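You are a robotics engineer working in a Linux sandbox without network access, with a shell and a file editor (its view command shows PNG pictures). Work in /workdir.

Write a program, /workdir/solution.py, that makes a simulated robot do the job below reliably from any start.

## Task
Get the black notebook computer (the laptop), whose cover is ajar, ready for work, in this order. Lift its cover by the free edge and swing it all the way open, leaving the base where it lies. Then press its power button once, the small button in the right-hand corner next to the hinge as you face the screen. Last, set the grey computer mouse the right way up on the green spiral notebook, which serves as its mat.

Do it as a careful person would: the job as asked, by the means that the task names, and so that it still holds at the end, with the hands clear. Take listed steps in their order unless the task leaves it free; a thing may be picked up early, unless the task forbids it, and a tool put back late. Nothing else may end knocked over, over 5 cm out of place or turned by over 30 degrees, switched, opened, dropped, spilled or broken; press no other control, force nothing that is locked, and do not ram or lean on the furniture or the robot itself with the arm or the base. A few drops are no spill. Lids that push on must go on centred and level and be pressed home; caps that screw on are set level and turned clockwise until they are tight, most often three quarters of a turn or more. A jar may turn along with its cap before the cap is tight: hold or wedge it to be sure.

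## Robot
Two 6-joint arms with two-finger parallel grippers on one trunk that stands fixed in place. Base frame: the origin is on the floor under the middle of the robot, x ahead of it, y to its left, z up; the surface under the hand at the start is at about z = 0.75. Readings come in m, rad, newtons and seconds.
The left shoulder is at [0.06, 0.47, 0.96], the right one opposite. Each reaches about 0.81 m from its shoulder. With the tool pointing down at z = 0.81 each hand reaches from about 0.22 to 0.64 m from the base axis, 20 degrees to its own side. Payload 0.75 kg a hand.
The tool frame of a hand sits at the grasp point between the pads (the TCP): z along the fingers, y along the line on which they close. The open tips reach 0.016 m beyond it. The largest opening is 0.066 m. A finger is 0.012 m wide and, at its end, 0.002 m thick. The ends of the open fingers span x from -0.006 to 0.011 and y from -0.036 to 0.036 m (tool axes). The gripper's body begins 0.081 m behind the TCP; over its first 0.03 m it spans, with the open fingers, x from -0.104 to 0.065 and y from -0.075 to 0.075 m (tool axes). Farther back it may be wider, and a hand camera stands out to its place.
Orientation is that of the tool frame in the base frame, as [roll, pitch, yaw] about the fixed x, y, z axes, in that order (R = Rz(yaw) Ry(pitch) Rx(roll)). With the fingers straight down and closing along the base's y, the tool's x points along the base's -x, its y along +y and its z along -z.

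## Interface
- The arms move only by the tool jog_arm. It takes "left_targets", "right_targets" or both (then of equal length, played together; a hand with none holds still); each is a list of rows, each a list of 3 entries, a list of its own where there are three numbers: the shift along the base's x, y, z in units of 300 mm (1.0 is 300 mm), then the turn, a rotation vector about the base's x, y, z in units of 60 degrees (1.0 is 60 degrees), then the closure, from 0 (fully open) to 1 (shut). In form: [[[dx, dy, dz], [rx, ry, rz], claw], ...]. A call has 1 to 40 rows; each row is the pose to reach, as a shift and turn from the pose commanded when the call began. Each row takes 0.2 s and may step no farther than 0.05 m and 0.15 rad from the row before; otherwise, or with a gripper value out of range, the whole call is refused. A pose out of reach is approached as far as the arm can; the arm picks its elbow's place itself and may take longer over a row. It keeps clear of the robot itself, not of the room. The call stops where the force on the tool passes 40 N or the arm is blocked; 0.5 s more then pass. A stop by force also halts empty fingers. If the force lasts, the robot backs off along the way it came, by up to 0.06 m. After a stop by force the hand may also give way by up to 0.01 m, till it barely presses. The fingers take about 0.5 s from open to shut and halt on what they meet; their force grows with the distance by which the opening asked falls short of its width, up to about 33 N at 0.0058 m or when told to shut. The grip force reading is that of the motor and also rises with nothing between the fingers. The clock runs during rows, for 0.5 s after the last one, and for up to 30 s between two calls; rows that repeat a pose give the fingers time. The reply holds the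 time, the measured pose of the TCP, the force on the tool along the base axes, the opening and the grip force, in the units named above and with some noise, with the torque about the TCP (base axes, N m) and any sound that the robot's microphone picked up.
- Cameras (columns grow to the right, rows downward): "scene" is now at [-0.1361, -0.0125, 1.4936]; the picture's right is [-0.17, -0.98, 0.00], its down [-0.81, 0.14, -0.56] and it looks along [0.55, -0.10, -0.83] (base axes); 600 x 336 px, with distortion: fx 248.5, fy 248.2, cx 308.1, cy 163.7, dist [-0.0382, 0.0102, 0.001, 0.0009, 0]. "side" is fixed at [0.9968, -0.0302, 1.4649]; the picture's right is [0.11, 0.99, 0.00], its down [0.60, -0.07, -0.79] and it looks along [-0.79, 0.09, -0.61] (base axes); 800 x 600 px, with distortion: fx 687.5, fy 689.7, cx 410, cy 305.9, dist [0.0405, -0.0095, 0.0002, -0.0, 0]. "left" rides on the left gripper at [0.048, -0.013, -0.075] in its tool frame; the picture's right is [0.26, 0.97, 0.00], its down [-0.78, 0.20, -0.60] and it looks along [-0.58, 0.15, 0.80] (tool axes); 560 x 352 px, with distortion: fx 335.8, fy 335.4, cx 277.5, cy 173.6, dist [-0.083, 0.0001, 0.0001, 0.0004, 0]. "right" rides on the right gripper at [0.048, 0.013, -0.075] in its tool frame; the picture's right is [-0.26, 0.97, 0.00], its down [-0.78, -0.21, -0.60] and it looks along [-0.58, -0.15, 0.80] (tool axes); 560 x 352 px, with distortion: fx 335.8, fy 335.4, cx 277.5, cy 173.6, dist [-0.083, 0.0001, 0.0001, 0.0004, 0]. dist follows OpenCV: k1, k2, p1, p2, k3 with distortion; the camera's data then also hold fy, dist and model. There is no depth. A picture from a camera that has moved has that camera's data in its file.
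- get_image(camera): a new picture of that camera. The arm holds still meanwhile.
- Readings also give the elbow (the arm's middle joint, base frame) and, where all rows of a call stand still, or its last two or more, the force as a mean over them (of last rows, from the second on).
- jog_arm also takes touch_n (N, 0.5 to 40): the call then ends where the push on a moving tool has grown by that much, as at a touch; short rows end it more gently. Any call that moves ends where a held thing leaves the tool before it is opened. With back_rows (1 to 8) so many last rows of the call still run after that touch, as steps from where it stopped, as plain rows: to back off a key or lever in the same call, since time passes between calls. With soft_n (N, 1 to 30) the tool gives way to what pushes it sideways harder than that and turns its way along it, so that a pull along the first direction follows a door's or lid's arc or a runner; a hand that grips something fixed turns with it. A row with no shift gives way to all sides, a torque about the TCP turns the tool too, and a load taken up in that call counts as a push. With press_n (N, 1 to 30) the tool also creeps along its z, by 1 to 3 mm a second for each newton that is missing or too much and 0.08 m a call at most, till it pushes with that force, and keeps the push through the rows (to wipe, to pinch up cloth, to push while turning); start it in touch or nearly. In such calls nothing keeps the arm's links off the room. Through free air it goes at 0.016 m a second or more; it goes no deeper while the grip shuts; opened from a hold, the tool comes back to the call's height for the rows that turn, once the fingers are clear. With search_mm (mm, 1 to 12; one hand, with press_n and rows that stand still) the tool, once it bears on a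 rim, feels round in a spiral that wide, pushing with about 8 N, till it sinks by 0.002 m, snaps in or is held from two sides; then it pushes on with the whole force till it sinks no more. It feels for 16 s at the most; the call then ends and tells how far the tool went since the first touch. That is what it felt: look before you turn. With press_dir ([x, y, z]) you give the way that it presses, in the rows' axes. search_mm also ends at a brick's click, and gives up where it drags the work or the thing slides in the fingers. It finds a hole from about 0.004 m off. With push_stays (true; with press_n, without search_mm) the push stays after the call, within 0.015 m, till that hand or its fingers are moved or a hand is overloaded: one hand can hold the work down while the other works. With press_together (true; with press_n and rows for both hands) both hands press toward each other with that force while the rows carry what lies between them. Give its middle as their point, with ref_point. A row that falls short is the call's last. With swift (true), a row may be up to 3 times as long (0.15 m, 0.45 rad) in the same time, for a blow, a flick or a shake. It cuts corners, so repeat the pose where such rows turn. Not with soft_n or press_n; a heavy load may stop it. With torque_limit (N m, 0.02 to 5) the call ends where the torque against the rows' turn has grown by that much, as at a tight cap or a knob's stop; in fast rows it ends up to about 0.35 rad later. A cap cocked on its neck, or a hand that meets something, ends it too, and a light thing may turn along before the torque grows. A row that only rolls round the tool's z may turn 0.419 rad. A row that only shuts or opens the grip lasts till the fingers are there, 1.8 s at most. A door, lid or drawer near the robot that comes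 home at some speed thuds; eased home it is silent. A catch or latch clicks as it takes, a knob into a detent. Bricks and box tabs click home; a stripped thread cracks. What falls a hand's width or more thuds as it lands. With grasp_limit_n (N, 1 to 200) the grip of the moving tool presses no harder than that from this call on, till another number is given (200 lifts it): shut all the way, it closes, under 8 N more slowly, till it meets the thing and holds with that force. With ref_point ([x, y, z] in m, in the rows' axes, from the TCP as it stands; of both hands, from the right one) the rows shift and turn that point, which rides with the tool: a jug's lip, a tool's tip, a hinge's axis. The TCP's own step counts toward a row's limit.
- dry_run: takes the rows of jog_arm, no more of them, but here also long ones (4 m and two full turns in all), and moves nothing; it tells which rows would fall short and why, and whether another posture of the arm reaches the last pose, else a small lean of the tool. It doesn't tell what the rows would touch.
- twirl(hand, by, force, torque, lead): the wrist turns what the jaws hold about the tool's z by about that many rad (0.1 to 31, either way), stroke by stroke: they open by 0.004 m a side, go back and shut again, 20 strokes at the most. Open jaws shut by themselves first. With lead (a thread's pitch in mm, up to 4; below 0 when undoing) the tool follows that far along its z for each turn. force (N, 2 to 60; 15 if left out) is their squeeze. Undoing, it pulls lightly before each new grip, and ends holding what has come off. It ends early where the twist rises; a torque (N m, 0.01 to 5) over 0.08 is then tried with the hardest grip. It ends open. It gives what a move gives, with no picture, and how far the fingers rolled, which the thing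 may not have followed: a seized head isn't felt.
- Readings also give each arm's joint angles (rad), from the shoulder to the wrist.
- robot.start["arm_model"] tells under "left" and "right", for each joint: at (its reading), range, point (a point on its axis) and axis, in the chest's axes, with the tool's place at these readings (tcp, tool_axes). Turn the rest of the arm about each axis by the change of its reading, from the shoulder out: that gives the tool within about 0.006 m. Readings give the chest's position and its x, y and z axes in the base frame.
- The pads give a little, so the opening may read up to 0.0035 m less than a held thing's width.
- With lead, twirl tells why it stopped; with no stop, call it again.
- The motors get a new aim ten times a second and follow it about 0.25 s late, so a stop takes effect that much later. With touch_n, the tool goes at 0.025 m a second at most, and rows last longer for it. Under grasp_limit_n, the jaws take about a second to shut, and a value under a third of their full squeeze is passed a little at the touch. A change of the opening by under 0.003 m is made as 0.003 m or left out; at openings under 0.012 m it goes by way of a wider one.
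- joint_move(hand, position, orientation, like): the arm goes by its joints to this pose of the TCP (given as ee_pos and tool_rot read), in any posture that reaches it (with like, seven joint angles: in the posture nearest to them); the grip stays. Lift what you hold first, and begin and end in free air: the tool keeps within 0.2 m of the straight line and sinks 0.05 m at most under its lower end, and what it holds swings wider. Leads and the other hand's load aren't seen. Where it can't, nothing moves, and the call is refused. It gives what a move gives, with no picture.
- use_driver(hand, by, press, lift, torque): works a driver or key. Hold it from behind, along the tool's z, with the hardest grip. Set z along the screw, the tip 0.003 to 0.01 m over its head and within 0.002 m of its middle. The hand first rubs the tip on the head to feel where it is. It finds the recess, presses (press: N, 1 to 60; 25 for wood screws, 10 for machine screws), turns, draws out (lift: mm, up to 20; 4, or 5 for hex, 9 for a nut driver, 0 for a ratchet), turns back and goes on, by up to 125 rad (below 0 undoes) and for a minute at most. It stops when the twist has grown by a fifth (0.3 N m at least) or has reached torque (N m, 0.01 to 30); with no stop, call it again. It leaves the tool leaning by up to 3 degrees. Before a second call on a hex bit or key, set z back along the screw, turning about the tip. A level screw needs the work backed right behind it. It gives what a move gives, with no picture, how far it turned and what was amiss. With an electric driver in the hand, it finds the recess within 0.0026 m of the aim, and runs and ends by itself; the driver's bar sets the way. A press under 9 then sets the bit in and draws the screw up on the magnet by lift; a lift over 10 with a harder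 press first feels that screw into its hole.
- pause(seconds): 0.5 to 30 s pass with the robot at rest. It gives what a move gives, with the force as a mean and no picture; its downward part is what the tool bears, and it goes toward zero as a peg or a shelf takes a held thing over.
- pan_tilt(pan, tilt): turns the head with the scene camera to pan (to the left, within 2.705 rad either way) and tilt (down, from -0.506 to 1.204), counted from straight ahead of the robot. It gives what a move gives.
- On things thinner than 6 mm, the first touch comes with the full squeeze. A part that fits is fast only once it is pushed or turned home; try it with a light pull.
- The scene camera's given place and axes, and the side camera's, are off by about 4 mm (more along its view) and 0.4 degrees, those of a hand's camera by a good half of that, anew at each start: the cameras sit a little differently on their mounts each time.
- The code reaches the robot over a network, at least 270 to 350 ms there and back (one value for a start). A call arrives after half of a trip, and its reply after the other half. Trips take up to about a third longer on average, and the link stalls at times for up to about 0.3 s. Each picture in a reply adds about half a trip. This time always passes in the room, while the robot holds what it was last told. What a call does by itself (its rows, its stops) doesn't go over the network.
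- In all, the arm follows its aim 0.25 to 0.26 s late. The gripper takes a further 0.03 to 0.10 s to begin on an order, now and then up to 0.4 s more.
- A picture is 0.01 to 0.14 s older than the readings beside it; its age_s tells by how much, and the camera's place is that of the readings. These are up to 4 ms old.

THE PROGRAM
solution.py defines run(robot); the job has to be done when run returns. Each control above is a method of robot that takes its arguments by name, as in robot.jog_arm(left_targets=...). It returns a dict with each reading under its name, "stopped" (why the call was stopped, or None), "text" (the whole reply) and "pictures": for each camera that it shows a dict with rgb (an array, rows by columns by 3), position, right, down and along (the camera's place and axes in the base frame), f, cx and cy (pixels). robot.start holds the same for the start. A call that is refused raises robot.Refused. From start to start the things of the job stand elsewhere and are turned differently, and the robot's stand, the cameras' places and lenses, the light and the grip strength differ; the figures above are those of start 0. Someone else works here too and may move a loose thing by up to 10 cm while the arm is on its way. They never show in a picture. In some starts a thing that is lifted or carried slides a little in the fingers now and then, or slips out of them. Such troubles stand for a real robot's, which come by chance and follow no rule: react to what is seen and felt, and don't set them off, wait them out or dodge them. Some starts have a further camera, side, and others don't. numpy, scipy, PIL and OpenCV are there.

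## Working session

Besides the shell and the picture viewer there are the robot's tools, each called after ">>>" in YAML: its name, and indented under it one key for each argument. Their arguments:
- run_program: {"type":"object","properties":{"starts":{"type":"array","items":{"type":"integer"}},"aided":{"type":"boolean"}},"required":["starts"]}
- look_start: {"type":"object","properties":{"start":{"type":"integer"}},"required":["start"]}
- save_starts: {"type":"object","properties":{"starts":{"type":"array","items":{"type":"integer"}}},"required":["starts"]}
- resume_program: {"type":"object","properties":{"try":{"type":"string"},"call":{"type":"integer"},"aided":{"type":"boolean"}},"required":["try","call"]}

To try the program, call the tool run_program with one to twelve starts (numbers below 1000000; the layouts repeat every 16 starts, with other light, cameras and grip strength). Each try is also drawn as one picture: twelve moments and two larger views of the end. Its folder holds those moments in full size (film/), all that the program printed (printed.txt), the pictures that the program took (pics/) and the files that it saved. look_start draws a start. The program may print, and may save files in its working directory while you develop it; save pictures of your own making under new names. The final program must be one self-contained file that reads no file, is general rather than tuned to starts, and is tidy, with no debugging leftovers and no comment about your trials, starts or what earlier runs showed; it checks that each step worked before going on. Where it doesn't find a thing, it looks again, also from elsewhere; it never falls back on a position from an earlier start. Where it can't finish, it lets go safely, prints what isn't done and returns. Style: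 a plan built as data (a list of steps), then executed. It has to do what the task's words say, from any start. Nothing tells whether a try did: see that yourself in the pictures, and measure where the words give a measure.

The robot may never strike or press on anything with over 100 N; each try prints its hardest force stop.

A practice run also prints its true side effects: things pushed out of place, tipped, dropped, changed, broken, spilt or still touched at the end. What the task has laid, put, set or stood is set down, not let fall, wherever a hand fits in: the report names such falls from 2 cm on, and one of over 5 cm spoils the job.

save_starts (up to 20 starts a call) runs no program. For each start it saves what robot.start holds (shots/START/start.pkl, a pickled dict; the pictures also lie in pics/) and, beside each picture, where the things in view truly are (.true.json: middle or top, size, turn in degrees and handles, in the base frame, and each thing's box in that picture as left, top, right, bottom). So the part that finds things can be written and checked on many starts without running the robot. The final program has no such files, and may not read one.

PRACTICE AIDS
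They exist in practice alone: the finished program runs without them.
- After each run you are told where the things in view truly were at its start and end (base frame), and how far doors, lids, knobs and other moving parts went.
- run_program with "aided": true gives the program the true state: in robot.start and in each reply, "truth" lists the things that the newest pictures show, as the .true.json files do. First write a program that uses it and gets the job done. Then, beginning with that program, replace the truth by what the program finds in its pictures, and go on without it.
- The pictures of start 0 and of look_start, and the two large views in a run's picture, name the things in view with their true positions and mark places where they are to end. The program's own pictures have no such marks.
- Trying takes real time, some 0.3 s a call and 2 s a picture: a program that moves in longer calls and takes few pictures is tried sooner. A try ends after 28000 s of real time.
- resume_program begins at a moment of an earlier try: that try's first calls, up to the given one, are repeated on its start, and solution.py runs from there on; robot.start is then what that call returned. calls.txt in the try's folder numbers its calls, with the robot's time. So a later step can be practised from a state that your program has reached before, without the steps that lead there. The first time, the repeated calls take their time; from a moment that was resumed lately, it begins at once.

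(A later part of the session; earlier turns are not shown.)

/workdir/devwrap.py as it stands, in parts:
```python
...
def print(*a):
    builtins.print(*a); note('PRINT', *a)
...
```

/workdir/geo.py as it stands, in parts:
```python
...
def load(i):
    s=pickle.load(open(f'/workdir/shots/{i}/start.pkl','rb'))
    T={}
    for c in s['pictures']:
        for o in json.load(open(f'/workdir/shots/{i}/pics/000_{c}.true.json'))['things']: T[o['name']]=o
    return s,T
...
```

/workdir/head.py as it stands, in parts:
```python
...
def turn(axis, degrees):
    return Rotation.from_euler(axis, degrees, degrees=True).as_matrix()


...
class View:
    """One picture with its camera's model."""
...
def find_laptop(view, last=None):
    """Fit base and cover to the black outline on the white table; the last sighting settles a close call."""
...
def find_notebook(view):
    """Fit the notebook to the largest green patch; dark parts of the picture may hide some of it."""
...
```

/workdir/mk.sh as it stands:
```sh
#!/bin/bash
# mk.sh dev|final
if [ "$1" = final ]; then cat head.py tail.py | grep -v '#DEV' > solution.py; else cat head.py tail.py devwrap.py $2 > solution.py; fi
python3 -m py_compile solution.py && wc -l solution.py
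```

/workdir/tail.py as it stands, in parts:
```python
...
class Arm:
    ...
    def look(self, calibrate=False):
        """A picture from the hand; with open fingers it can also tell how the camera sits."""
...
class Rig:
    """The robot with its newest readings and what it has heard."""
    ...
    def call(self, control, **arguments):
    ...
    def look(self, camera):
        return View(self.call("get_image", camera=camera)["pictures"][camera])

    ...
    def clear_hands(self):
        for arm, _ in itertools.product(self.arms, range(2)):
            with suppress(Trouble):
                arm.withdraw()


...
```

```bash
cd /workdir && cat > e16.py <<'E'
def real_run(robot):
    rig = Rig(robot); rig.clear_hands(); rig.look("scene")
    for pan in (0.9, 0.6, -0.6, -0.9):
        rig.call("pan_tilt", pan=float(rig.head[0] + pan), tilt=1.15); rig.look("scene")
    rig.call("pan_tilt", pan=float(rig.head[0]), tilt=float(rig.head[1])); rig.look("scene")
E
./mk.sh dev e16.py
```

```text
882 solution.py
```

>>> run_program:
  starts: [108,104,101,115,4,13,106,7]
  aided: true

```text
start 108: the program ran to its end; ended at 17 s after 13 calls; force stops 0; side effects: none; picture: runs/027_start108/film.png
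truly, at the start (base frame, m): laptop lid middle [0.332, -0.13, 0.813], turned to 19.9 degrees (shut 0.0, open 105.0); computer mouse middle [0.236, 0.2, 0.769], turned 14.0 degrees; notebook middle [0.409, 0.181, 0.756], turned 89.0 degrees; laptop middle [0.325, -0.13, 0.76], turned 90.0 degrees; number pad Enter key middle [0.483, 0.3, 0.772], slid to -0.0 (shut 0.0, open 0.004)
truly, at the end (base frame, m): laptop lid middle [0.332, -0.13, 0.813], turned to 19.9 degrees (shut 0.0, open 105.0); computer mouse middle [0.236, 0.2, 0.769], turned 14.0 degrees; notebook middle [0.409, 0.181, 0.756], turned 89.0 degrees; Menu key middle [0.478, 0.466, 0.772], slid to -0.0 (shut 0.0, open 0.004); right Ctrl key middle [0.477, 0.443, 0.772], slid to -0.0 (shut 0.0, open 0.004); Fn key middle [0.479, 0.49, 0.772], slid to -0.0 (shut 0.0, open 0.004); Left key middle [0.477, 0.417, 0.772], slid to -0.0 (shut 0.0, open 0.004); right Alt key middle [0.479, 0.513, 0.772], slid to -0.0 (shut 0.0, open 0.004); Down key middle [0.476, 0.398, 0.772], slid to -0.0 (shut 0.0, open 0.004); right Shift key middle [0.496, 0.456, 0.772], slid to -0.0 (shut 0.0, open 0.004); Right key middle [0.476, 0.38, 0.772], slid to -0.0 (shut 0.0, open 0.004); slash key middle [0.497, 0.491, 0.772], slid to -0.0 (shut 0.0, open 0.004); dot key middle [0.498, 0.51, 0.772], slid to -0.0 (shut 0.0, open 0.004); comma key middle [0.498, 0.529, 0.772], slid to -0.0 (shut 0.0, open 0.004); Up key middle [0.495, 0.398, 0.772], slid to -0.0 (shut 0.0, open 0.004); number pad 0 key middle [0.475, 0.347, 0.772], slid to -0.0 (shut 0.0, open 0.004)
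truly, parts that move: laptop lid turns from 0 (shut) to 105 (open) degrees: 19.9 at the start, 19.9 to 19.9 on the way, 19.9 at the end; number pad Enter key slides from 0 (shut) to 4 (open) mm: -0 at the start, -0 to -0 on the way, -0 at the end; Menu key slides from 0 (shut) to 4 (open) mm: -0 at the start, -0 to -0 on the way, -0 at the end; right Ctrl key slides from 0 (shut) to 4 (open) mm: -0 at the start, -0 to -0 on the way, -0 at the end; Fn key slides from 0 (shut) to 4 (open) mm: -0 at the start, -0 to -0 on the way, -0 at the end; Left key slides from 0 (shut) to 4 (open) mm: -0 at the start, -0 to -0 on the way, -0 at the end; right Alt key slides from 0 (shut) to 4 (open) mm: -0 at the start, -0 to -0 on the way, -0 at the end; Down key slides from 0 (shut) to 4 (open) mm: -0 at the start, -0 to -0 on the way, -0 at the end

start 104: the program ran to its end; ended at 17 s after 13 calls; force stops 0; side effects: none; picture: runs/027_start104/film.png
truly, at the start (base frame, m): laptop lid middle [0.382, -0.08, 0.813], turned to 20.0 degrees (shut 0.0, open 105.0); computer mouse middle [0.295, 0.2, 0.769], turned 0.0 degrees; notebook middle [0.459, 0.221, 0.756], turned 96.0 degrees; laptop middle [0.375, -0.08, 0.76], turned 90.0 degrees
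truly, at the end (base frame, m): laptop lid middle [0.382, -0.08, 0.813], turned to 20.0 degrees (shut 0.0, open 105.0); computer mouse middle [0.295, 0.2, 0.769], turned 0.0 degrees; notebook middle [0.459, 0.221, 0.756], turned 96.0 degrees; Left key middle [0.527, 0.467, 0.772], slid to -0.0 (shut 0.0, open 0.004); Down key middle [0.526, 0.448, 0.772], slid to -0.0 (shut 0.0, open 0.004); right Ctrl key middle [0.527, 0.493, 0.772], slid to -0.0 (shut 0.0, open 0.004); Right key middle [0.526, 0.43, 0.772], slid to -0.0 (shut 0.0, open 0.004); Menu key middle [0.528, 0.516, 0.772], slid to -0.0 (shut 0.0, open 0.004); number pad 0 key middle [0.525, 0.397, 0.772], slid to -0.0 (shut 0.0, open 0.004); Fn key middle [0.529, 0.539, 0.772], slid to -0.0 (shut 0.0, open 0.004); number pad dot key middle [0.524, 0.369, 0.772], slid to -0.0 (shut 0.0, open 0.004); Up key middle [0.545, 0.448, 0.772], slid to -0.0 (shut 0.0, open 0.004); right Alt key middle [0.529, 0.563, 0.772], slid to -0.0 (shut 0.0, open 0.004); right Shift key middle [0.547, 0.506, 0.772], slid to -0.0 (shut 0.0, open 0.004); number pad 1 key middle [0.544, 0.406, 0.772], slid to -0.0 (shut 0.0, open 0.004); number pad 2 key middle [0.543, 0.387, 0.772], slid to -0.0 (shut 0.0, open 0.004)
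truly, parts that move: laptop lid turns from 0 (shut) to 105 (open) degrees: 20 at the start, 20 to 20 on the way, 20 at the end; Left key slides from 0 (shut) to 4 (open) mm: -0 at the start, -0 to -0 on the way, -0 at the end; Down key slides from 0 (shut) to 4 (open) mm: -0 at the start, -0 to -0 on the way, -0 at the end; Right key slides from 0 (shut) to 4 (open) mm: -0 at the start, -0 to -0 on the way, -0 at the end; right Ctrl key slides from 0 (shut) to 4 (open) mm: -0 at the start, -0 to -0 on the way, -0 at the end; Menu key slides from 0 (shut) to 4 (open) mm: -0 at the start, -0 to -0 on the way, -0 at the end; number pad 0 key slides from 0 (shut) to 4 (open) mm: -0 at the start, -0 to -0 on the way, -0 at the end; Fn key slides from 0 (shut) to 4 (open) mm: -0 at the start, -0 to -0 on the way, -0 at the end

start 101: the program ran to its end; ended at 18 s after 13 calls; force stops 0; side effects: none; picture: runs/027_start101/film.png
truly, at the start (base frame, m): laptop lid middle [0.382, -0.08, 0.813], turned to 20.0 degrees (shut 0.0, open 105.0); computer mouse middle [0.289, 0.209, 0.769], turned -176.0 degrees; notebook middle [0.445, 0.22, 0.756], turned -90.0 degrees; laptop middle [0.375, -0.08, 0.76], turned 90.0 degrees
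truly, at the end (base frame, m): laptop lid middle [0.382, -0.08, 0.813], turned to 20.0 degrees (shut 0.0, open 105.0); computer mouse middle [0.289, 0.209, 0.769], turned -176.0 degrees; notebook middle [0.445, 0.22, 0.756], turned -90.0 degrees; Left key middle [0.527, 0.467, 0.772], slid to -0.0 (shut 0.0, open 0.004); Down key middle [0.526, 0.448, 0.772], slid to -0.0 (shut 0.0, open 0.004); right Ctrl key middle [0.527, 0.493, 0.772], slid to -0.0 (shut 0.0, open 0.004); Right key middle [0.526, 0.43, 0.772], slid to -0.0 (shut 0.0, open 0.004); Menu key middle [0.528, 0.516, 0.772], slid to -0.0 (shut 0.0, open 0.004); number pad 0 key middle [0.525, 0.397, 0.772], slid to -0.0 (shut 0.0, open 0.004); Fn key middle [0.529, 0.54, 0.772], slid to -0.0 (shut 0.0, open 0.004); right Alt key middle [0.529, 0.563, 0.772], slid to -0.0 (shut 0.0, open 0.004); Up key middle [0.545, 0.448, 0.772], slid to -0.0 (shut 0.0, open 0.004); number pad dot key middle [0.524, 0.369, 0.772], slid to -0.0 (shut 0.0, open 0.004); right Shift key middle [0.546, 0.506, 0.772], slid to -0.0 (shut 0.0, open 0.004); number pad 1 key middle [0.544, 0.406, 0.772], slid to -0.0 (shut 0.0, open 0.004); slash key middle [0.547, 0.541, 0.772], slid to -0.0 (shut 0.0, open 0.004)
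truly, parts that move: laptop lid turns from 0 (shut) to 105 (open) degrees: 20 at the start, 20 to 20 on the way, 20 at the end; Left key slides from 0 (shut) to 4 (open) mm: -0 at the start, -0 to -0 on the way, -0 at the end; Down key slides from 0 (shut) to 4 (open) mm: -0 at the start, -0 to -0 on the way, -0 at the end; right Ctrl key slides from 0 (shut) to 4 (open) mm: -0 at the start, -0 to -0 on the way, -0 at the end; Right key slides from 0 (shut) to 4 (open) mm: -0 at the start, -0 to -0 on the way, -0 at the end; Menu key slides from 0 (shut) to 4 (open) mm: -0 at the start, -0 to -0 on the way, -0 at the end; number pad 0 key slides from 0 (shut) to 4 (open) mm: -0 at the start, -0 to -0 on the way, -0 at the end; Fn key slides from 0 (shut) to 4 (open) mm: -0 at the start, -0 to -0 on the way, -0 at the end

start 115: the program ran to its end; ended at 18 s after 13 calls; force stops 0; side effects: none; picture: runs/027_start115/film.png
truly, at the start (base frame, m): laptop lid middle [0.382, -0.13, 0.813], turned to 20.0 degrees (shut 0.0, open 105.0); computer mouse middle [0.275, 0.165, 0.769], turned 0.0 degrees; notebook middle [0.445, 0.17, 0.756], turned -90.0 degrees; laptop middle [0.375, -0.13, 0.76], turned 90.0 degrees
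truly, at the end (base frame, m): laptop lid middle [0.382, -0.13, 0.813], turned to 20.0 degrees (shut 0.0, open 105.0); computer mouse middle [0.275, 0.165, 0.769], turned 0.0 degrees; notebook middle [0.445, 0.17, 0.756], turned -90.0 degrees; Menu key middle [0.528, 0.466, 0.772], slid to -0.0 (shut 0.0, open 0.004); right Ctrl key middle [0.527, 0.443, 0.772], slid to -0.0 (shut 0.0, open 0.004); right Alt key middle [0.529, 0.513, 0.772], slid to -0.0 (shut 0.0, open 0.004); right Shift key middle [0.546, 0.456, 0.772], slid to -0.0 (shut 0.0, open 0.004); number pad 0 key middle [0.525, 0.347, 0.772], slid to -0.0 (shut 0.0, open 0.004); Space key middle [0.531, 0.583, 0.772], slid to -0.0 (shut 0.0, open 0.004); Enter key middle [0.565, 0.451, 0.772], slid to -0.0 (shut 0.0, open 0.004); number pad dot key middle [0.524, 0.319, 0.772], slid to -0.0 (shut 0.0, open 0.004); open bracket key middle [0.585, 0.486, 0.772], slid to -0.0 (shut 0.0, open 0.004); number pad 3 key middle [0.543, 0.319, 0.772], slid to -0.0 (shut 0.0, open 0.004); P key middle [0.585, 0.504, 0.772], slid to -0.0 (shut 0.0, open 0.004); number pad Enter key middle [0.533, 0.3, 0.772], slid to -0.0 (shut 0.0, open 0.004); number pad 5 key middle [0.562, 0.337, 0.772], slid to -0.0 (shut 0.0, open 0.004)
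truly, parts that move: laptop lid turns from 0 (shut) to 105 (open) degrees: 20 at the start, 20 to 20 on the way, 20 at the end; Menu key slides from 0 (shut) to 4 (open) mm: -0 at the start, -0 to -0 on the way, -0 at the end; right Ctrl key slides from 0 (shut) to 4 (open) mm: -0 at the start, -0 to -0 on the way, -0 at the end; right Alt key slides from 0 (shut) to 4 (open) mm: -0 at the start, -0 to -0 on the way, -0 at the end; right Shift key slides from 0 (shut) to 4 (open) mm: -0 at the start, -0 to -0 on the way, -0 at the end; number pad 0 key slides from 0 (shut) to 4 (open) mm: -0 at the start, -0 to -0 on the way, -0 at the end; Space key slides from 0 (shut) to 4 (open) mm: -0 at the start, -0 to -0 on the way, -0 at the end; Enter key slides from 0 (shut) to 4 (open) mm: -0 at the start, -0 to -0 on the way, -0 at the end

start 4: the program ran to its end; ended at 18 s after 13 calls; force stops 0; side effects: none; picture: runs/027_start4/film.png
truly, at the start (base frame, m): laptop lid middle [0.432, -0.13, 0.812], turned to 19.8 degrees (shut 0.0, open 105.0); computer mouse middle [0.332, 0.226, 0.769], turned 172.0 degrees; notebook middle [0.495, 0.17, 0.756], turned -90.0 degrees; laptop middle [0.425, -0.13, 0.76], turned 90.0 degrees
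truly, at the end (base frame, m): laptop lid middle [0.432, -0.13, 0.812], turned to 19.8 degrees (shut 0.0, open 105.0); computer mouse middle [0.332, 0.226, 0.769], turned 172.0 degrees; notebook middle [0.495, 0.17, 0.756], turned -90.0 degrees; Menu key middle [0.578, 0.466, 0.772], slid to -0.0 (shut 0.0, open 0.004); right Ctrl key middle [0.577, 0.443, 0.772], slid to -0.0 (shut 0.0, open 0.004); Fn key middle [0.579, 0.49, 0.772], slid to -0.0 (shut 0.0, open 0.004); Left key middle [0.577, 0.417, 0.772], slid to -0.0 (shut 0.0, open 0.004); right Alt key middle [0.579, 0.513, 0.772], slid to -0.0 (shut 0.0, open 0.004); Down key middle [0.576, 0.398, 0.772], slid to -0.0 (shut 0.0, open 0.004); Right key middle [0.576, 0.38, 0.772], slid to -0.0 (shut 0.0, open 0.004); right Shift key middle [0.596, 0.456, 0.772], slid to -0.0 (shut 0.0, open 0.004); slash key middle [0.597, 0.491, 0.772], slid to -0.0 (shut 0.0, open 0.004); number pad 0 key middle [0.575, 0.347, 0.772], slid to -0.0 (shut 0.0, open 0.004); dot key middle [0.598, 0.51, 0.772], slid to -0.0 (shut 0.0, open 0.004); Up key middle [0.595, 0.398, 0.772], slid to -0.0 (shut 0.0, open 0.004); Space key middle [0.581, 0.583, 0.772], slid to -0.0 (shut 0.0, open 0.004)
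truly, parts that move: laptop lid turns from 0 (shut) to 105 (open) degrees: 19.8 at the start, 19.8 to 19.8 on the way, 19.8 at the end; Menu key slides from 0 (shut) to 4 (open) mm: -0 at the start, -0 to -0 on the way, -0 at the end; right Ctrl key slides from 0 (shut) to 4 (open) mm: -0 at the start, -0 to -0 on the way, -0 at the end; Fn key slides from 0 (shut) to 4 (open) mm: -0 at the start, -0 to -0 on the way, -0 at the end; Left key slides from 0 (shut) to 4 (open) mm: -0 at the start, -0 to -0 on the way, -0 at the end; right Alt key slides from 0 (shut) to 4 (open) mm: -0 at the start, -0 to -0 on the way, -0 at the end; Down key slides from 0 (shut) to 4 (open) mm: -0 at the start, -0 to -0 on the way, -0 at the end; Right key slides from 0 (shut) to 4 (open) mm: -0 at the start, -0 to -0 on the way, -0 at the end

start 13: the program ran to its end; ended at 16 s after 13 calls; force stops 0; side effects: none; picture: runs/027_start13/film.png
truly, at the start (base frame, m): laptop lid middle [0.332, -0.13, 0.813], turned to 20.0 degrees (shut 0.0, open 105.0); computer mouse middle [0.245, 0.15, 0.769], turned 0.0 degrees; notebook middle [0.41, 0.169, 0.756], turned 98.0 degrees; laptop middle [0.325, -0.13, 0.76], turned 90.0 degrees
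truly, at the end (base frame, m): laptop lid middle [0.332, -0.13, 0.813], turned to 20.0 degrees (shut 0.0, open 105.0); computer mouse middle [0.245, 0.15, 0.769], turned 0.0 degrees; notebook middle [0.41, 0.169, 0.756], turned 98.0 degrees; Menu key middle [0.478, 0.466, 0.772], slid to -0.0 (shut 0.0, open 0.004); right Ctrl key middle [0.477, 0.443, 0.772], slid to -0.0 (shut 0.0, open 0.004); Fn key middle [0.479, 0.49, 0.772], slid to -0.0 (shut 0.0, open 0.004); Left key middle [0.477, 0.417, 0.772], slid to -0.0 (shut 0.0, open 0.004); right Alt key middle [0.479, 0.513, 0.772], slid to -0.0 (shut 0.0, open 0.004); right Shift key middle [0.496, 0.456, 0.772], slid to -0.0 (shut 0.0, open 0.004); number pad 0 key middle [0.475, 0.347, 0.772], slid to -0.0 (shut 0.0, open 0.004); Enter key middle [0.515, 0.451, 0.772], slid to -0.0 (shut 0.0, open 0.004); Space key middle [0.481, 0.583, 0.772], slid to -0.0 (shut 0.0, open 0.004); backslash key middle [0.534, 0.444, 0.772], slid to -0.0 (shut 0.0, open 0.004); Del key middle [0.533, 0.416, 0.772], slid to -0.0 (shut 0.0, open 0.004); number pad Enter key middle [0.483, 0.3, 0.772], slid to -0.0 (shut 0.0, open 0.004); keyboard middle [0.528, 0.5, 0.757], turned -92.0 degrees
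truly, parts that move: laptop lid turns from 0 (shut) to 105 (open) degrees: 20 at the start, 20 to 20 on the way, 20 at the end; Menu key slides from 0 (shut) to 4 (open) mm: -0 at the start, -0 to -0 on the way, -0 at the end; right Ctrl key slides from 0 (shut) to 4 (open) mm: -0 at the start, -0 to -0 on the way, -0 at the end; Fn key slides from 0 (shut) to 4 (open) mm: -0 at the start, -0 to -0 on the way, -0 at the end; right Alt key slides from 0 (shut) to 4 (open) mm: -0 at the start, -0 to -0 on the way, -0 at the end; Right key slides from 0 (shut) to 4 (open) mm: -0 at the start, -0 to -0 on the way, -0 at the end; right Shift key slides from 0 (shut) to 4 (open) mm: -0 at the start, -0 to -0 on the way, -0 at the end; number pad 0 key slides from 0 (shut) to 4 (open) mm: -0 at the start, -0 to -0 on the way, -0 at the end

start 106: the program ran to its end; ended at 17 s after 13 calls; force stops 0; side effects: none; picture: runs/027_start106/film.png
truly, at the start (base frame, m): laptop lid middle [0.382, -0.08, 0.812], turned to 19.8 degrees (shut 0.0, open 105.0); computer mouse middle [0.295, 0.2, 0.769], turned 0.0 degrees; notebook middle [0.462, 0.215, 0.756], turned -102.0 degrees; laptop middle [0.375, -0.08, 0.76], turned 90.0 degrees
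truly, at the end (base frame, m): laptop lid middle [0.382, -0.08, 0.812], turned to 19.8 degrees (shut 0.0, open 105.0); computer mouse middle [0.295, 0.2, 0.769], turned 0.0 degrees; notebook middle [0.462, 0.215, 0.756], turned -102.0 degrees; Left key middle [0.527, 0.467, 0.772], slid to -0.0 (shut 0.0, open 0.004); Down key middle [0.526, 0.448, 0.772], slid to -0.0 (shut 0.0, open 0.004); right Ctrl key middle [0.527, 0.493, 0.772], slid to -0.0 (shut 0.0, open 0.004); Right key middle [0.526, 0.43, 0.772], slid to -0.0 (shut 0.0, open 0.004); Menu key middle [0.528, 0.516, 0.772], slid to -0.0 (shut 0.0, open 0.004); number pad 0 key middle [0.525, 0.397, 0.772], slid to -0.0 (shut 0.0, open 0.004); Fn key middle [0.529, 0.54, 0.772], slid to -0.0 (shut 0.0, open 0.004); number pad dot key middle [0.524, 0.369, 0.772], slid to -0.0 (shut 0.0, open 0.004); right Alt key middle [0.529, 0.563, 0.772], slid to -0.0 (shut 0.0, open 0.004); right Shift key middle [0.546, 0.506, 0.772], slid to -0.0 (shut 0.0, open 0.004); number pad 1 key middle [0.544, 0.406, 0.772], slid to -0.0 (shut 0.0, open 0.004); number pad 2 key middle [0.543, 0.387, 0.772], slid to -0.0 (shut 0.0, open 0.004); number pad Enter key middle [0.533, 0.35, 0.772], slid to -0.0 (shut 0.0, open 0.004)
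truly, parts that move: laptop lid turns from 0 (shut) to 105 (open) degrees: 19.8 at the start, 19.8 to 19.8 on the way, 19.8 at the end; Left key slides from 0 (shut) to 4 (open) mm: -0 at the start, -0 to -0 on the way, -0 at the end; Down key slides from 0 (shut) to 4 (open) mm: -0 at the start, -0 to -0 on the way, -0 at the end; right Ctrl key slides from 0 (shut) to 4 (open) mm: -0 at the start, -0 to -0 on the way, -0 at the end; Right key slides from 0 (shut) to 4 (open) mm: -0 at the start, -0 to -0 on the way, -0 at the end; Menu key slides from 0 (shut) to 4 (open) mm: -0 at the start, -0 to -0 on the way, -0 at the end; number pad 0 key slides from 0 (shut) to 4 (open) mm: -0 at the start, -0 to -0 on the way, -0 at the end; Fn key slides from 0 (shut) to 4 (open) mm: -0 at the start, -0 to -0 on the way, -0 at the end

start 7: the program ran to its end; ended at 17 s after 13 calls; force stops 0; side effects: none; picture: runs/027_start7/film.png
truly, at the start (base frame, m): laptop lid middle [0.382, -0.08, 0.813], turned to 19.9 degrees (shut 0.0, open 105.0); computer mouse middle [0.295, 0.2, 0.769], turned 0.0 degrees; notebook middle [0.506, 0.223, 0.756], turned -95.0 degrees; laptop middle [0.375, -0.08, 0.76], turned 90.0 degrees
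truly, at the end (base frame, m): laptop lid middle [0.382, -0.08, 0.813], turned to 19.9 degrees (shut 0.0, open 105.0); computer mouse middle [0.295, 0.2, 0.769], turned 0.0 degrees; notebook middle [0.506, 0.223, 0.756], turned -95.0 degrees; Left key middle [0.527, 0.467, 0.772], slid to -0.0 (shut 0.0, open 0.004); Down key middle [0.526, 0.448, 0.772], slid to -0.0 (shut 0.0, open 0.004); right Ctrl key middle [0.527, 0.493, 0.772], slid to -0.0 (shut 0.0, open 0.004); Right key middle [0.526, 0.43, 0.772], slid to -0.0 (shut 0.0, open 0.004); Menu key middle [0.528, 0.516, 0.772], slid to -0.0 (shut 0.0, open 0.004); number pad 0 key middle [0.525, 0.397, 0.772], slid to -0.0 (shut 0.0, open 0.004); number pad dot key middle [0.524, 0.369, 0.772], slid to -0.0 (shut 0.0, open 0.004); Up key middle [0.545, 0.448, 0.772], slid to -0.0 (shut 0.0, open 0.004); right Shift key middle [0.546, 0.506, 0.772], slid to -0.0 (shut 0.0, open 0.004); number pad 1 key middle [0.544, 0.406, 0.772], slid to -0.0 (shut 0.0, open 0.004); number pad 2 key middle [0.543, 0.387, 0.772], slid to -0.0 (shut 0.0, open 0.004); number pad Enter key middle [0.533, 0.35, 0.772], slid to -0.0 (shut 0.0, open 0.004); number pad 3 key middle [0.543, 0.369, 0.772], slid to -0.0 (shut 0.0, open 0.004)
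truly, parts that move: laptop lid turns from 0 (shut) to 105 (open) degrees: 19.9 at the start, 19.9 to 19.9 on the way, 19.9 at the end; Left key slides from 0 (shut) to 4 (open) mm: -0 at the start, -0 to -0 on the way, -0 at the end; Down key slides from 0 (shut) to 4 (open) mm: -0 at the start, -0 to -0 on the way, -0 at the end; right Ctrl key slides from 0 (shut) to 4 (open) mm: -0 at the start, -0 to -0 on the way, -0 at the end; Right key slides from 0 (shut) to 4 (open) mm: -0 at the start, -0 to -0 on the way, -0 at the end; Menu key slides from 0 (shut) to 4 (open) mm: -0 at the start, -0 to -0 on the way, -0 at the end; number pad 0 key slides from 0 (shut) to 4 (open) mm: -0 at the start, -0 to -0 on the way, -0 at the end; number pad dot key slides from 0 (shut) to 4 (open) mm: -0 at the start, -0 to -0 on the way, -0 at the end
```

```bash
cd /workdir && cat > t15.py <<'E'
from head import *
import head,pickle,glob,sys
from multiprocessing import Pool
np.set_printoptions(precision=1,suppress=True,linewidth=200)
def one(f):
    L=pickle.load(open(f,'rb')); T={o['name']:o for o in L[0][1]['truth']}
    V=[View(r['pictures']['scene']) for n,r in L if n=='get_image']
    pans=[np.degrees(np.arctan2(v.axes[1,2],v.axes[0,2])) for v in V]
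    laps=[find_laptop(v) for v in V]; nbs=[find_notebook(v) for v in V]
    out=f[5:-8]
    for name,ps,t in (('lap',laps,np.array(T['laptop lid']['pivot'])),('nb',nbs,np.array(T['notebook']['centre']))):
        E=[(p.origin-t)[:2]*1000 if p else np.full(2,np.nan) for p in ps]
        out+=f'\n  {name} '+' '.join(str(e) for e in E)
        for a,b in ((1,4),(2,3)):
            R=lambda i:turn('z',pans[i])[:2,:2]
            e=np.linalg.solve(R(a)-R(b),E[a]-E[b]); out+=f'  -> {E[0]-R(0)@e} {E[a]-R(a)@e}'
    return out
for o in Pool(4).map(one,sorted(glob.glob('runs/027_*/log.pkl'))): print(o)
E
nproc; python3 t15.py
```

```text
2
027_start101
  lap [-4.1 -5.2] [ 1.9 -3.6] [-0.4 -4.4] [-11.4  -4.8] [-14.   -3.6] [-4.3 -5.1]  -> [-4.1  4.9] [-6.   2.7]  -> [-4.4  4.6] [-6.2  3.5]
  nb [ -4.7 -12.9] [ 0.2 -9.1] [ -1.9 -10.4] [-12.5 -14. ] [-13.8  -9.4] [ -5.5 -12.4]  -> [-4.9 -4. ] [-6.9 -3.7]  -> [-7.8 -3.5] [-9.8 -4.4]
027_start104
  lap [-6.7 19.1] [-18.1  15.3] [-15.6  16.5] [ 4.8 17.7] [ 9.4 16.7] [-6.5 19.2]  -> [-5.8  1.5] [-3.8  5.1]  -> [-5.7  1.1] [-4.5  2.2]
  nb [-10.5  17.8] [-20.8  10.8] [-19.1  13.1] [ 3.5 20.2] [ 5.5 21. ] [-10.   17.8]  -> [-4.  1.] [-3.6  5.5]  -> [-4.3 -2.2] [-2.7  0.1]
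027_start106
  lap [0.6 0.7] [-5.2  1.6] [-2.5  1.4] [ 1.3 -1.4] [ 1.  -2.6] [0.5 0.8]  -> [-2.  -3.3] [-3.8 -3. ]  -> [-1.8 -2.7] [-2.6 -2.8]
  nb [-0.2 -5.3] [-5. -3.] [-2.1 -3.1] [-0.4 -7.8] [-1.7 -9.4] [-0.2 -5.1]  -> [-4.3 -7.4] [-5.9 -7.5]  -> [-4.3 -6.8] [-4.7 -6.7]
027_start108
  lap [-18.    4.4] [-16.   -1.1] [-18.    0.7] [-16.8   6.9] [-15.    7.1] [-17.7   3.8]  -> [-12.8   3.8] [-12.3   2.6]  -> [-12.5   3.3] [-12.9   2.9]
  nb [-17.5  -1.5] [-17.6  -6.4] [-18.5  -4.3] [-16.3   1.3] [-13.8   2.6] [-17.6  -0.4]  -> [-11.8  -3.9] [-12.2  -3.4]  -> [-12.6  -3.4] [-13.3  -3.1]
027_start115
  lap [-3.7 -0.4] [ 0.9 -1. ] [-0.7 -1. ] [-5.2  0.9] [-5.4  2.4] [-4.  -0.3]  -> [-1.5  3.6] [-0.9  3.2]  -> [-2.1  3.6] [-1.6  3.2]
  nb [-5.3 -4.9] [-0.3 -4.3] [-0.7 -4.5] [-5.9 -4. ] [-6.9 -3. ] [-5.1 -5.3]  -> [-4.4 -0.7] [-3.1 -1. ]  -> [-4.9 -0.3] [-2.9 -0.4]
027_start13
  lap [ 3.2 -1.5] [ 4.9 -0.7] [ 5.6 -1.4] [ 2.2 -1.7] [ 0.6 -1.7] [ 3.7 -1.5]  -> [2.6 1.2] [2.4 0.5]  -> [3.  1.5] [3.7 0.9]
  nb [0.9 1. ] [3.3 4.7] [3.6 3.1] [-0.2 -1.4] [-1.9 -2.7] [1.8 0.4]  -> [-3.8  4.3] [-2.2  3.1]  -> [-3.1  4.4] [-1.6  3.7]
027_start4
  lap [2.7 5.5] [-7.4 10.5] [-4.5  7.7] [ 4.6 -0.2] [ 4.8 -0.9] [2.5 5.7]  -> [-4.5 -2.3] [-5.8 -0.1]  -> [-4.3 -2.6] [-5.8 -2.9]
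  nb [2.8 1.5] [-8.   3.1] [-3.6  2.5] [ 5.3 -2.5] [ 4.  -4.2] [2.7 1.6]  -> [-1.8 -6.2] [-4.9 -5.3]  -> [-1.5 -6.4] [-2.7 -6.5]
027_start7
  lap [ 0.6 -6.9] [ 4.8 -5.8] [ 4.2 -6.4] [-2.7 -8. ] [-4.5 -7.5] [ 0.4 -6.8]  -> [-0.5 -0.9] [-0.5 -3. ]  -> [-0.8 -0.7] [-0.4 -2.1]
  nb [ 2.2 -9.6] [ 6.8 -6.1] [ 6.2 -7.5] [ -3.4 -14. ] [ -6.8 -14.9] [  2.1 -10. ]  -> [-3.4 -0.9] [-3.5 -5.1]  -> [-3.5 -1. ] [-3.4 -3.7]
```

```bash
cd /workdir && cat > e16.py <<'E'
def real_run(robot):
    rig = Rig(robot); rig.clear_hands()
    for pan, tilt in ((0.8, 1.2), (0.5, 0.7), (0, 0.65), (-0.5, 0.7), (-0.8, 1.2), (0, 1.2), (0, rig.head[1])):
        rig.call("pan_tilt", pan=float(rig.head[0] + pan), tilt=float(tilt)); rig.look("scene")
E
./mk.sh dev e16.py; python3 - <<'E'
import pickle,glob
print([pickle.load(open(f'/workdir/shots/{i}/start.pkl','rb'))['head pan, tilt'] for i in range(16)])
E
```

```text
881 solution.py
[[-0.176, 0.974], [0.19, 0.963], [-0.016, 0.899], [-0.276, 0.956], [-0.353, 0.913], [0.105, 0.763], [-0.4, 0.815], [-0.028, 0.925], [-0.141, 0.965], [0.03, 0.997], [0.19, 0.869], [0.005, 0.894], [0.19, 0.904], [0.049, 1.023], [-0.082, 0.764], [-0.152, 0.792]]
```

>>> run_program:
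  starts: [108,104,101,115,4,13]
  aided: true

```text
start 108: the program ran to its end; ended at 20 s after 16 calls; force stops 0; side effects: none; picture: runs/028_start108/film.png
truly, at the start (base frame, m): laptop lid middle [0.332, -0.13, 0.813], turned to 19.9 degrees (shut 0.0, open 105.0); computer mouse middle [0.236, 0.2, 0.769], turned 14.0 degrees; notebook middle [0.409, 0.181, 0.756], turned 89.0 degrees; laptop middle [0.325, -0.13, 0.76], turned 90.0 degrees; number pad Enter key middle [0.483, 0.3, 0.772], slid to -0.0 (shut 0.0, open 0.004)
truly, at the end (base frame, m): laptop lid middle [0.332, -0.13, 0.813], turned to 19.9 degrees (shut 0.0, open 105.0); computer mouse middle [0.236, 0.2, 0.769], turned 14.0 degrees; notebook middle [0.409, 0.181, 0.756], turned 89.0 degrees; Menu key middle [0.478, 0.466, 0.772], slid to -0.0 (shut 0.0, open 0.004); right Ctrl key middle [0.477, 0.443, 0.772], slid to -0.0 (shut 0.0, open 0.004); Fn key middle [0.479, 0.49, 0.772], slid to -0.0 (shut 0.0, open 0.004); Left key middle [0.477, 0.417, 0.772], slid to -0.0 (shut 0.0, open 0.004); right Alt key middle [0.479, 0.513, 0.772], slid to -0.0 (shut 0.0, open 0.004); Down key middle [0.476, 0.398, 0.772], slid to -0.0 (shut 0.0, open 0.004); Right key middle [0.476, 0.38, 0.772], slid to -0.0 (shut 0.0, open 0.004); right Shift key middle [0.496, 0.456, 0.772], slid to -0.0 (shut 0.0, open 0.004); slash key middle [0.497, 0.491, 0.772], slid to -0.0 (shut 0.0, open 0.004); dot key middle [0.498, 0.51, 0.772], slid to -0.0 (shut 0.0, open 0.004); Up key middle [0.495, 0.398, 0.772], slid to -0.0 (shut 0.0, open 0.004); comma key middle [0.498, 0.529, 0.772], slid to -0.0 (shut 0.0, open 0.004); number pad 0 key middle [0.475, 0.347, 0.772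], slid to -0.0 (shut 0.0, open 0.004)
truly, parts that move: laptop lid turns from 0 (shut) to 105 (open) degrees: 19.9 at the start, 19.9 to 19.9 on the way, 19.9 at the end; number pad Enter key slides from 0 (shut) to 4 (open) mm: -0 at the start, -0 to -0 on the way, -0 at the end; Menu key slides from 0 (shut) to 4 (open) mm: -0 at the start, -0 to -0 on the way, -0 at the end; right Ctrl key slides from 0 (shut) to 4 (open) mm: -0 at the start, -0 to -0 on the way, -0 at the end; Fn key slides from 0 (shut) to 4 (open) mm: -0 at the start, -0 to -0 on the way, -0 at the end; Left key slides from 0 (shut) to 4 (open) mm: -0 at the start, -0 to -0 on the way, -0 at the end; right Alt key slides from 0 (shut) to 4 (open) mm: -0 at the start, -0 to -0 on the way, -0 at the end; Down key slides from 0 (shut) to 4 (open) mm: -0 at the start, -0 to -0 on the way, -0 at the end

start 104: the program ran to its end; ended at 20 s after 16 calls; force stops 0; side effects: none; picture: runs/028_start104/film.png
truly, at the start (base frame, m): laptop lid middle [0.382, -0.08, 0.813], turned to 20.0 degrees (shut 0.0, open 105.0); computer mouse middle [0.295, 0.2, 0.769], turned 0.0 degrees; notebook middle [0.459, 0.221, 0.756], turned 96.0 degrees; laptop middle [0.375, -0.08, 0.76], turned 90.0 degrees
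truly, at the end (base frame, m): laptop lid middle [0.382, -0.08, 0.813], turned to 20.0 degrees (shut 0.0, open 105.0); computer mouse middle [0.295, 0.2, 0.769], turned 0.0 degrees; notebook middle [0.459, 0.221, 0.756], turned 96.0 degrees; Left key middle [0.527, 0.467, 0.772], slid to -0.0 (shut 0.0, open 0.004); Down key middle [0.526, 0.448, 0.772], slid to -0.0 (shut 0.0, open 0.004); right Ctrl key middle [0.527, 0.493, 0.772], slid to -0.0 (shut 0.0, open 0.004); Right key middle [0.526, 0.43, 0.772], slid to -0.0 (shut 0.0, open 0.004); Menu key middle [0.528, 0.516, 0.772], slid to -0.0 (shut 0.0, open 0.004); number pad 0 key middle [0.525, 0.397, 0.772], slid to -0.0 (shut 0.0, open 0.004); Fn key middle [0.529, 0.539, 0.772], slid to -0.0 (shut 0.0, open 0.004); number pad dot key middle [0.524, 0.369, 0.772], slid to -0.0 (shut 0.0, open 0.004); Up key middle [0.545, 0.448, 0.772], slid to -0.0 (shut 0.0, open 0.004); right Alt key middle [0.529, 0.563, 0.772], slid to -0.0 (shut 0.0, open 0.004); right Shift key middle [0.547, 0.506, 0.772], slid to -0.0 (shut 0.0, open 0.004); number pad 1 key middle [0.544, 0.406, 0.772], slid to -0.0 (shut 0.0, open 0.004); number pad 2 key middle [0.543, 0.387, 0.772], slid to -0.0 (shut 0.0, open 0.004)
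truly, parts that move: laptop lid turns from 0 (shut) to 105 (open) degrees: 20 at the start, 20 to 20 on the way, 20 at the end; Left key slides from 0 (shut) to 4 (open) mm: -0 at the start, -0 to -0 on the way, -0 at the end; Down key slides from 0 (shut) to 4 (open) mm: -0 at the start, -0 to -0 on the way, -0 at the end; right Ctrl key slides from 0 (shut) to 4 (open) mm: -0 at the start, -0 to -0 on the way, -0 at the end; Right key slides from 0 (shut) to 4 (open) mm: -0 at the start, -0 to -0 on the way, -0 at the end; Menu key slides from 0 (shut) to 4 (open) mm: -0 at the start, -0 to -0 on the way, -0 at the end; number pad 0 key slides from 0 (shut) to 4 (open) mm: -0 at the start, -0 to -0 on the way, -0 at the end; Fn key slides from 0 (shut) to 4 (open) mm: -0 at the start, -0 to -0 on the way, -0 at the end

start 101: the program ran to its end; ended at 22 s after 16 calls; force stops 0; side effects: none; picture: runs/028_start101/film.png
truly, at the start (base frame, m): laptop lid middle [0.382, -0.08, 0.813], turned to 20.0 degrees (shut 0.0, open 105.0); computer mouse middle [0.289, 0.209, 0.769], turned -176.0 degrees; notebook middle [0.445, 0.22, 0.756], turned -90.0 degrees; laptop middle [0.375, -0.08, 0.76], turned 90.0 degrees
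truly, at the end (base frame, m): laptop lid middle [0.382, -0.08, 0.813], turned to 20.0 degrees (shut 0.0, open 105.0); computer mouse middle [0.289, 0.209, 0.769], turned -176.0 degrees; notebook middle [0.445, 0.22, 0.756], turned -90.0 degrees; Left key middle [0.527, 0.467, 0.772], slid to -0.0 (shut 0.0, open 0.004); Down key middle [0.526, 0.448, 0.772], slid to -0.0 (shut 0.0, open 0.004); right Ctrl key middle [0.527, 0.493, 0.772], slid to -0.0 (shut 0.0, open 0.004); Right key middle [0.526, 0.43, 0.772], slid to -0.0 (shut 0.0, open 0.004); Menu key middle [0.528, 0.516, 0.772], slid to -0.0 (shut 0.0, open 0.004); number pad 0 key middle [0.525, 0.397, 0.772], slid to -0.0 (shut 0.0, open 0.004); Fn key middle [0.529, 0.54, 0.772], slid to -0.0 (shut 0.0, open 0.004); Up key middle [0.545, 0.448, 0.772], slid to -0.0 (shut 0.0, open 0.004); right Alt key middle [0.529, 0.563, 0.772], slid to -0.0 (shut 0.0, open 0.004); number pad dot key middle [0.524, 0.369, 0.772], slid to -0.0 (shut 0.0, open 0.004); right Shift key middle [0.546, 0.506, 0.772], slid to -0.0 (shut 0.0, open 0.004); number pad 1 key middle [0.544, 0.406, 0.772], slid to -0.0 (shut 0.0, open 0.004); slash key middle [0.547, 0.541, 0.772], slid to -0.0 (shut 0.0, open 0.004)
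truly, parts that move: laptop lid turns from 0 (shut) to 105 (open) degrees: 20 at the start, 20 to 20 on the way, 20 at the end; Left key slides from 0 (shut) to 4 (open) mm: -0 at the start, -0 to -0 on the way, -0 at the end; Down key slides from 0 (shut) to 4 (open) mm: -0 at the start, -0 to -0 on the way, -0 at the end; right Ctrl key slides from 0 (shut) to 4 (open) mm: -0 at the start, -0 to -0 on the way, -0 at the end; Right key slides from 0 (shut) to 4 (open) mm: -0 at the start, -0 to -0 on the way, -0 at the end; Menu key slides from 0 (shut) to 4 (open) mm: -0 at the start, -0 to -0 on the way, -0 at the end; number pad 0 key slides from 0 (shut) to 4 (open) mm: -0 at the start, -0 to -0 on the way, -0 at the end; Fn key slides from 0 (shut) to 4 (open) mm: -0 at the start, -0 to -0 on the way, -0 at the end

start 115: the program ran to its end; ended at 22 s after 16 calls; force stops 0; side effects: none; picture: runs/028_start115/film.png
truly, at the start (base frame, m): laptop lid middle [0.382, -0.13, 0.813], turned to 20.0 degrees (shut 0.0, open 105.0); computer mouse middle [0.275, 0.165, 0.769], turned 0.0 degrees; notebook middle [0.445, 0.17, 0.756], turned -90.0 degrees; laptop middle [0.375, -0.13, 0.76], turned 90.0 degrees
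truly, at the end (base frame, m): laptop lid middle [0.382, -0.13, 0.813], turned to 20.0 degrees (shut 0.0, open 105.0); computer mouse middle [0.275, 0.165, 0.769], turned 0.0 degrees; notebook middle [0.445, 0.17, 0.756], turned -90.0 degrees; Menu key middle [0.528, 0.466, 0.772], slid to -0.0 (shut 0.0, open 0.004); right Ctrl key middle [0.527, 0.443, 0.772], slid to -0.0 (shut 0.0, open 0.004); right Alt key middle [0.529, 0.513, 0.772], slid to -0.0 (shut 0.0, open 0.004); right Shift key middle [0.546, 0.456, 0.772], slid to -0.0 (shut 0.0, open 0.004); number pad 0 key middle [0.525, 0.347, 0.772], slid to -0.0 (shut 0.0, open 0.004); Space key middle [0.531, 0.583, 0.772], slid to -0.0 (shut 0.0, open 0.004); Enter key middle [0.565, 0.451, 0.772], slid to -0.0 (shut 0.0, open 0.004); number pad dot key middle [0.524, 0.319, 0.772], slid to -0.0 (shut 0.0, open 0.004); open bracket key middle [0.585, 0.486, 0.772], slid to -0.0 (shut 0.0, open 0.004); number pad 3 key middle [0.543, 0.319, 0.772], slid to -0.0 (shut 0.0, open 0.004); P key middle [0.585, 0.504, 0.772], slid to -0.0 (shut 0.0, open 0.004); number pad Enter key middle [0.533, 0.3, 0.772], slid to -0.0 (shut 0.0, open 0.004); number pad 5 key middle [0.562, 0.337, 0.772], slid to -0.0 (shut 0.0, open 0.004)
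truly, parts that move: laptop lid turns from 0 (shut) to 105 (open) degrees: 20 at the start, 20 to 20 on the way, 20 at the end; Menu key slides from 0 (shut) to 4 (open) mm: -0 at the start, -0 to -0 on the way, -0 at the end; right Ctrl key slides from 0 (shut) to 4 (open) mm: -0 at the start, -0 to -0 on the way, -0 at the end; right Alt key slides from 0 (shut) to 4 (open) mm: -0 at the start, -0 to -0 on the way, -0 at the end; right Shift key slides from 0 (shut) to 4 (open) mm: -0 at the start, -0 to -0 on the way, -0 at the end; number pad 0 key slides from 0 (shut) to 4 (open) mm: -0 at the start, -0 to -0 on the way, -0 at the end; Space key slides from 0 (shut) to 4 (open) mm: -0 at the start, -0 to -0 on the way, -0 at the end; Enter key slides from 0 (shut) to 4 (open) mm: -0 at the start, -0 to -0 on the way, -0 at the end

start 4: the program ran to its end; ended at 21 s after 16 calls; force stops 0; side effects: none; picture: runs/028_start4/film.png
truly, at the start (base frame, m): laptop lid middle [0.432, -0.13, 0.812], turned to 19.8 degrees (shut 0.0, open 105.0); computer mouse middle [0.332, 0.226, 0.769], turned 172.0 degrees; notebook middle [0.495, 0.17, 0.756], turned -90.0 degrees; laptop middle [0.425, -0.13, 0.76], turned 90.0 degrees
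truly, at the end (base frame, m): laptop lid middle [0.432, -0.13, 0.812], turned to 19.8 degrees (shut 0.0, open 105.0); computer mouse middle [0.332, 0.226, 0.769], turned 172.0 degrees; notebook middle [0.495, 0.17, 0.756], turned -90.0 degrees; Menu key middle [0.578, 0.466, 0.772], slid to -0.0 (shut 0.0, open 0.004); right Ctrl key middle [0.577, 0.443, 0.772], slid to -0.0 (shut 0.0, open 0.004); Fn key middle [0.579, 0.49, 0.772], slid to -0.0 (shut 0.0, open 0.004); Left key middle [0.577, 0.417, 0.772], slid to -0.0 (shut 0.0, open 0.004); right Alt key middle [0.579, 0.513, 0.772], slid to -0.0 (shut 0.0, open 0.004); Down key middle [0.576, 0.398, 0.772], slid to -0.0 (shut 0.0, open 0.004); Right key middle [0.576, 0.38, 0.772], slid to -0.0 (shut 0.0, open 0.004); right Shift key middle [0.596, 0.456, 0.772], slid to -0.0 (shut 0.0, open 0.004); slash key middle [0.597, 0.491, 0.772], slid to -0.0 (shut 0.0, open 0.004); number pad 0 key middle [0.575, 0.347, 0.772], slid to -0.0 (shut 0.0, open 0.004); dot key middle [0.598, 0.51, 0.772], slid to -0.0 (shut 0.0, open 0.004); Up key middle [0.595, 0.398, 0.772], slid to -0.0 (shut 0.0, open 0.004); Space key middle [0.581, 0.583, 0.772], slid to -0.0 (shut 0.0, open 0.004)
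truly, parts that move: laptop lid turns from 0 (shut) to 105 (open) degrees: 19.8 at the start, 19.8 to 19.8 on the way, 19.8 at the end; Menu key slides from 0 (shut) to 4 (open) mm: -0 at the start, -0 to -0 on the way, -0 at the end; right Ctrl key slides from 0 (shut) to 4 (open) mm: -0 at the start, -0 to -0 on the way, -0 at the end; Fn key slides from 0 (shut) to 4 (open) mm: -0 at the start, -0 to -0 on the way, -0 at the end; Left key slides from 0 (shut) to 4 (open) mm: -0 at the start, -0 to -0 on the way, -0 at the end; right Alt key slides from 0 (shut) to 4 (open) mm: -0 at the start, -0 to -0 on the way, -0 at the end; Down key slides from 0 (shut) to 4 (open) mm: -0 at the start, -0 to -0 on the way, -0 at the end; Right key slides from 0 (shut) to 4 (open) mm: -0 at the start, -0 to -0 on the way, -0 at the end

start 13: the program ran to its end; ended at 19 s after 16 calls; force stops 0; side effects: none; picture: runs/028_start13/film.png
truly, at the start (base frame, m): laptop lid middle [0.332, -0.13, 0.813], turned to 20.0 degrees (shut 0.0, open 105.0); computer mouse middle [0.245, 0.15, 0.769], turned 0.0 degrees; notebook middle [0.41, 0.169, 0.756], turned 98.0 degrees; laptop middle [0.325, -0.13, 0.76], turned 90.0 degrees
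truly, at the end (base frame, m): laptop lid middle [0.332, -0.13, 0.813], turned to 20.0 degrees (shut 0.0, open 105.0); computer mouse middle [0.245, 0.15, 0.769], turned 0.0 degrees; notebook middle [0.41, 0.169, 0.756], turned 98.0 degrees; Menu key middle [0.478, 0.466, 0.772], slid to -0.0 (shut 0.0, open 0.004); right Ctrl key middle [0.477, 0.443, 0.772], slid to -0.0 (shut 0.0, open 0.004); Fn key middle [0.479, 0.49, 0.772], slid to -0.0 (shut 0.0, open 0.004); right Alt key middle [0.479, 0.513, 0.772], slid to -0.0 (shut 0.0, open 0.004); Right key middle [0.476, 0.38, 0.772], slid to -0.0 (shut 0.0, open 0.004); right Shift key middle [0.496, 0.456, 0.772], slid to -0.0 (shut 0.0, open 0.004); number pad 0 key middle [0.475, 0.347, 0.772], slid to -0.0 (shut 0.0, open 0.004); Space key middle [0.481, 0.583, 0.772], slid to -0.0 (shut 0.0, open 0.004); Enter key middle [0.515, 0.451, 0.772], slid to -0.0 (shut 0.0, open 0.004); backslash key middle [0.534, 0.444, 0.772], slid to -0.0 (shut 0.0, open 0.004); Del key middle [0.533, 0.416, 0.772], slid to -0.0 (shut 0.0, open 0.004); number pad Enter key middle [0.483, 0.3, 0.772], slid to -0.0 (shut 0.0, open 0.004); PgDn key middle [0.532, 0.378, 0.772], slid to -0.0 (shut 0.0, open 0.004)
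truly, parts that move: laptop lid turns from 0 (shut) to 105 (open) degrees: 20 at the start, 20 to 20 on the way, 20 at the end; Menu key slides from 0 (shut) to 4 (open) mm: -0 at the start, -0 to -0 on the way, -0 at the end; right Ctrl key slides from 0 (shut) to 4 (open) mm: -0 at the start, -0 to -0 on the way, -0 at the end; Fn key slides from 0 (shut) to 4 (open) mm: -0 at the start, -0 to -0 on the way, -0 at the end; right Alt key slides from 0 (shut) to 4 (open) mm: -0 at the start, -0 to -0 on the way, -0 at the end; Right key slides from 0 (shut) to 4 (open) mm: -0 at the start, -0 to -0 on the way, -0 at the end; right Shift key slides from 0 (shut) to 4 (open) mm: -0 at the start, -0 to -0 on the way, -0 at the end; number pad 0 key slides from 0 (shut) to 4 (open) mm: -0 at the start, -0 to -0 on the way, -0 at the end
```

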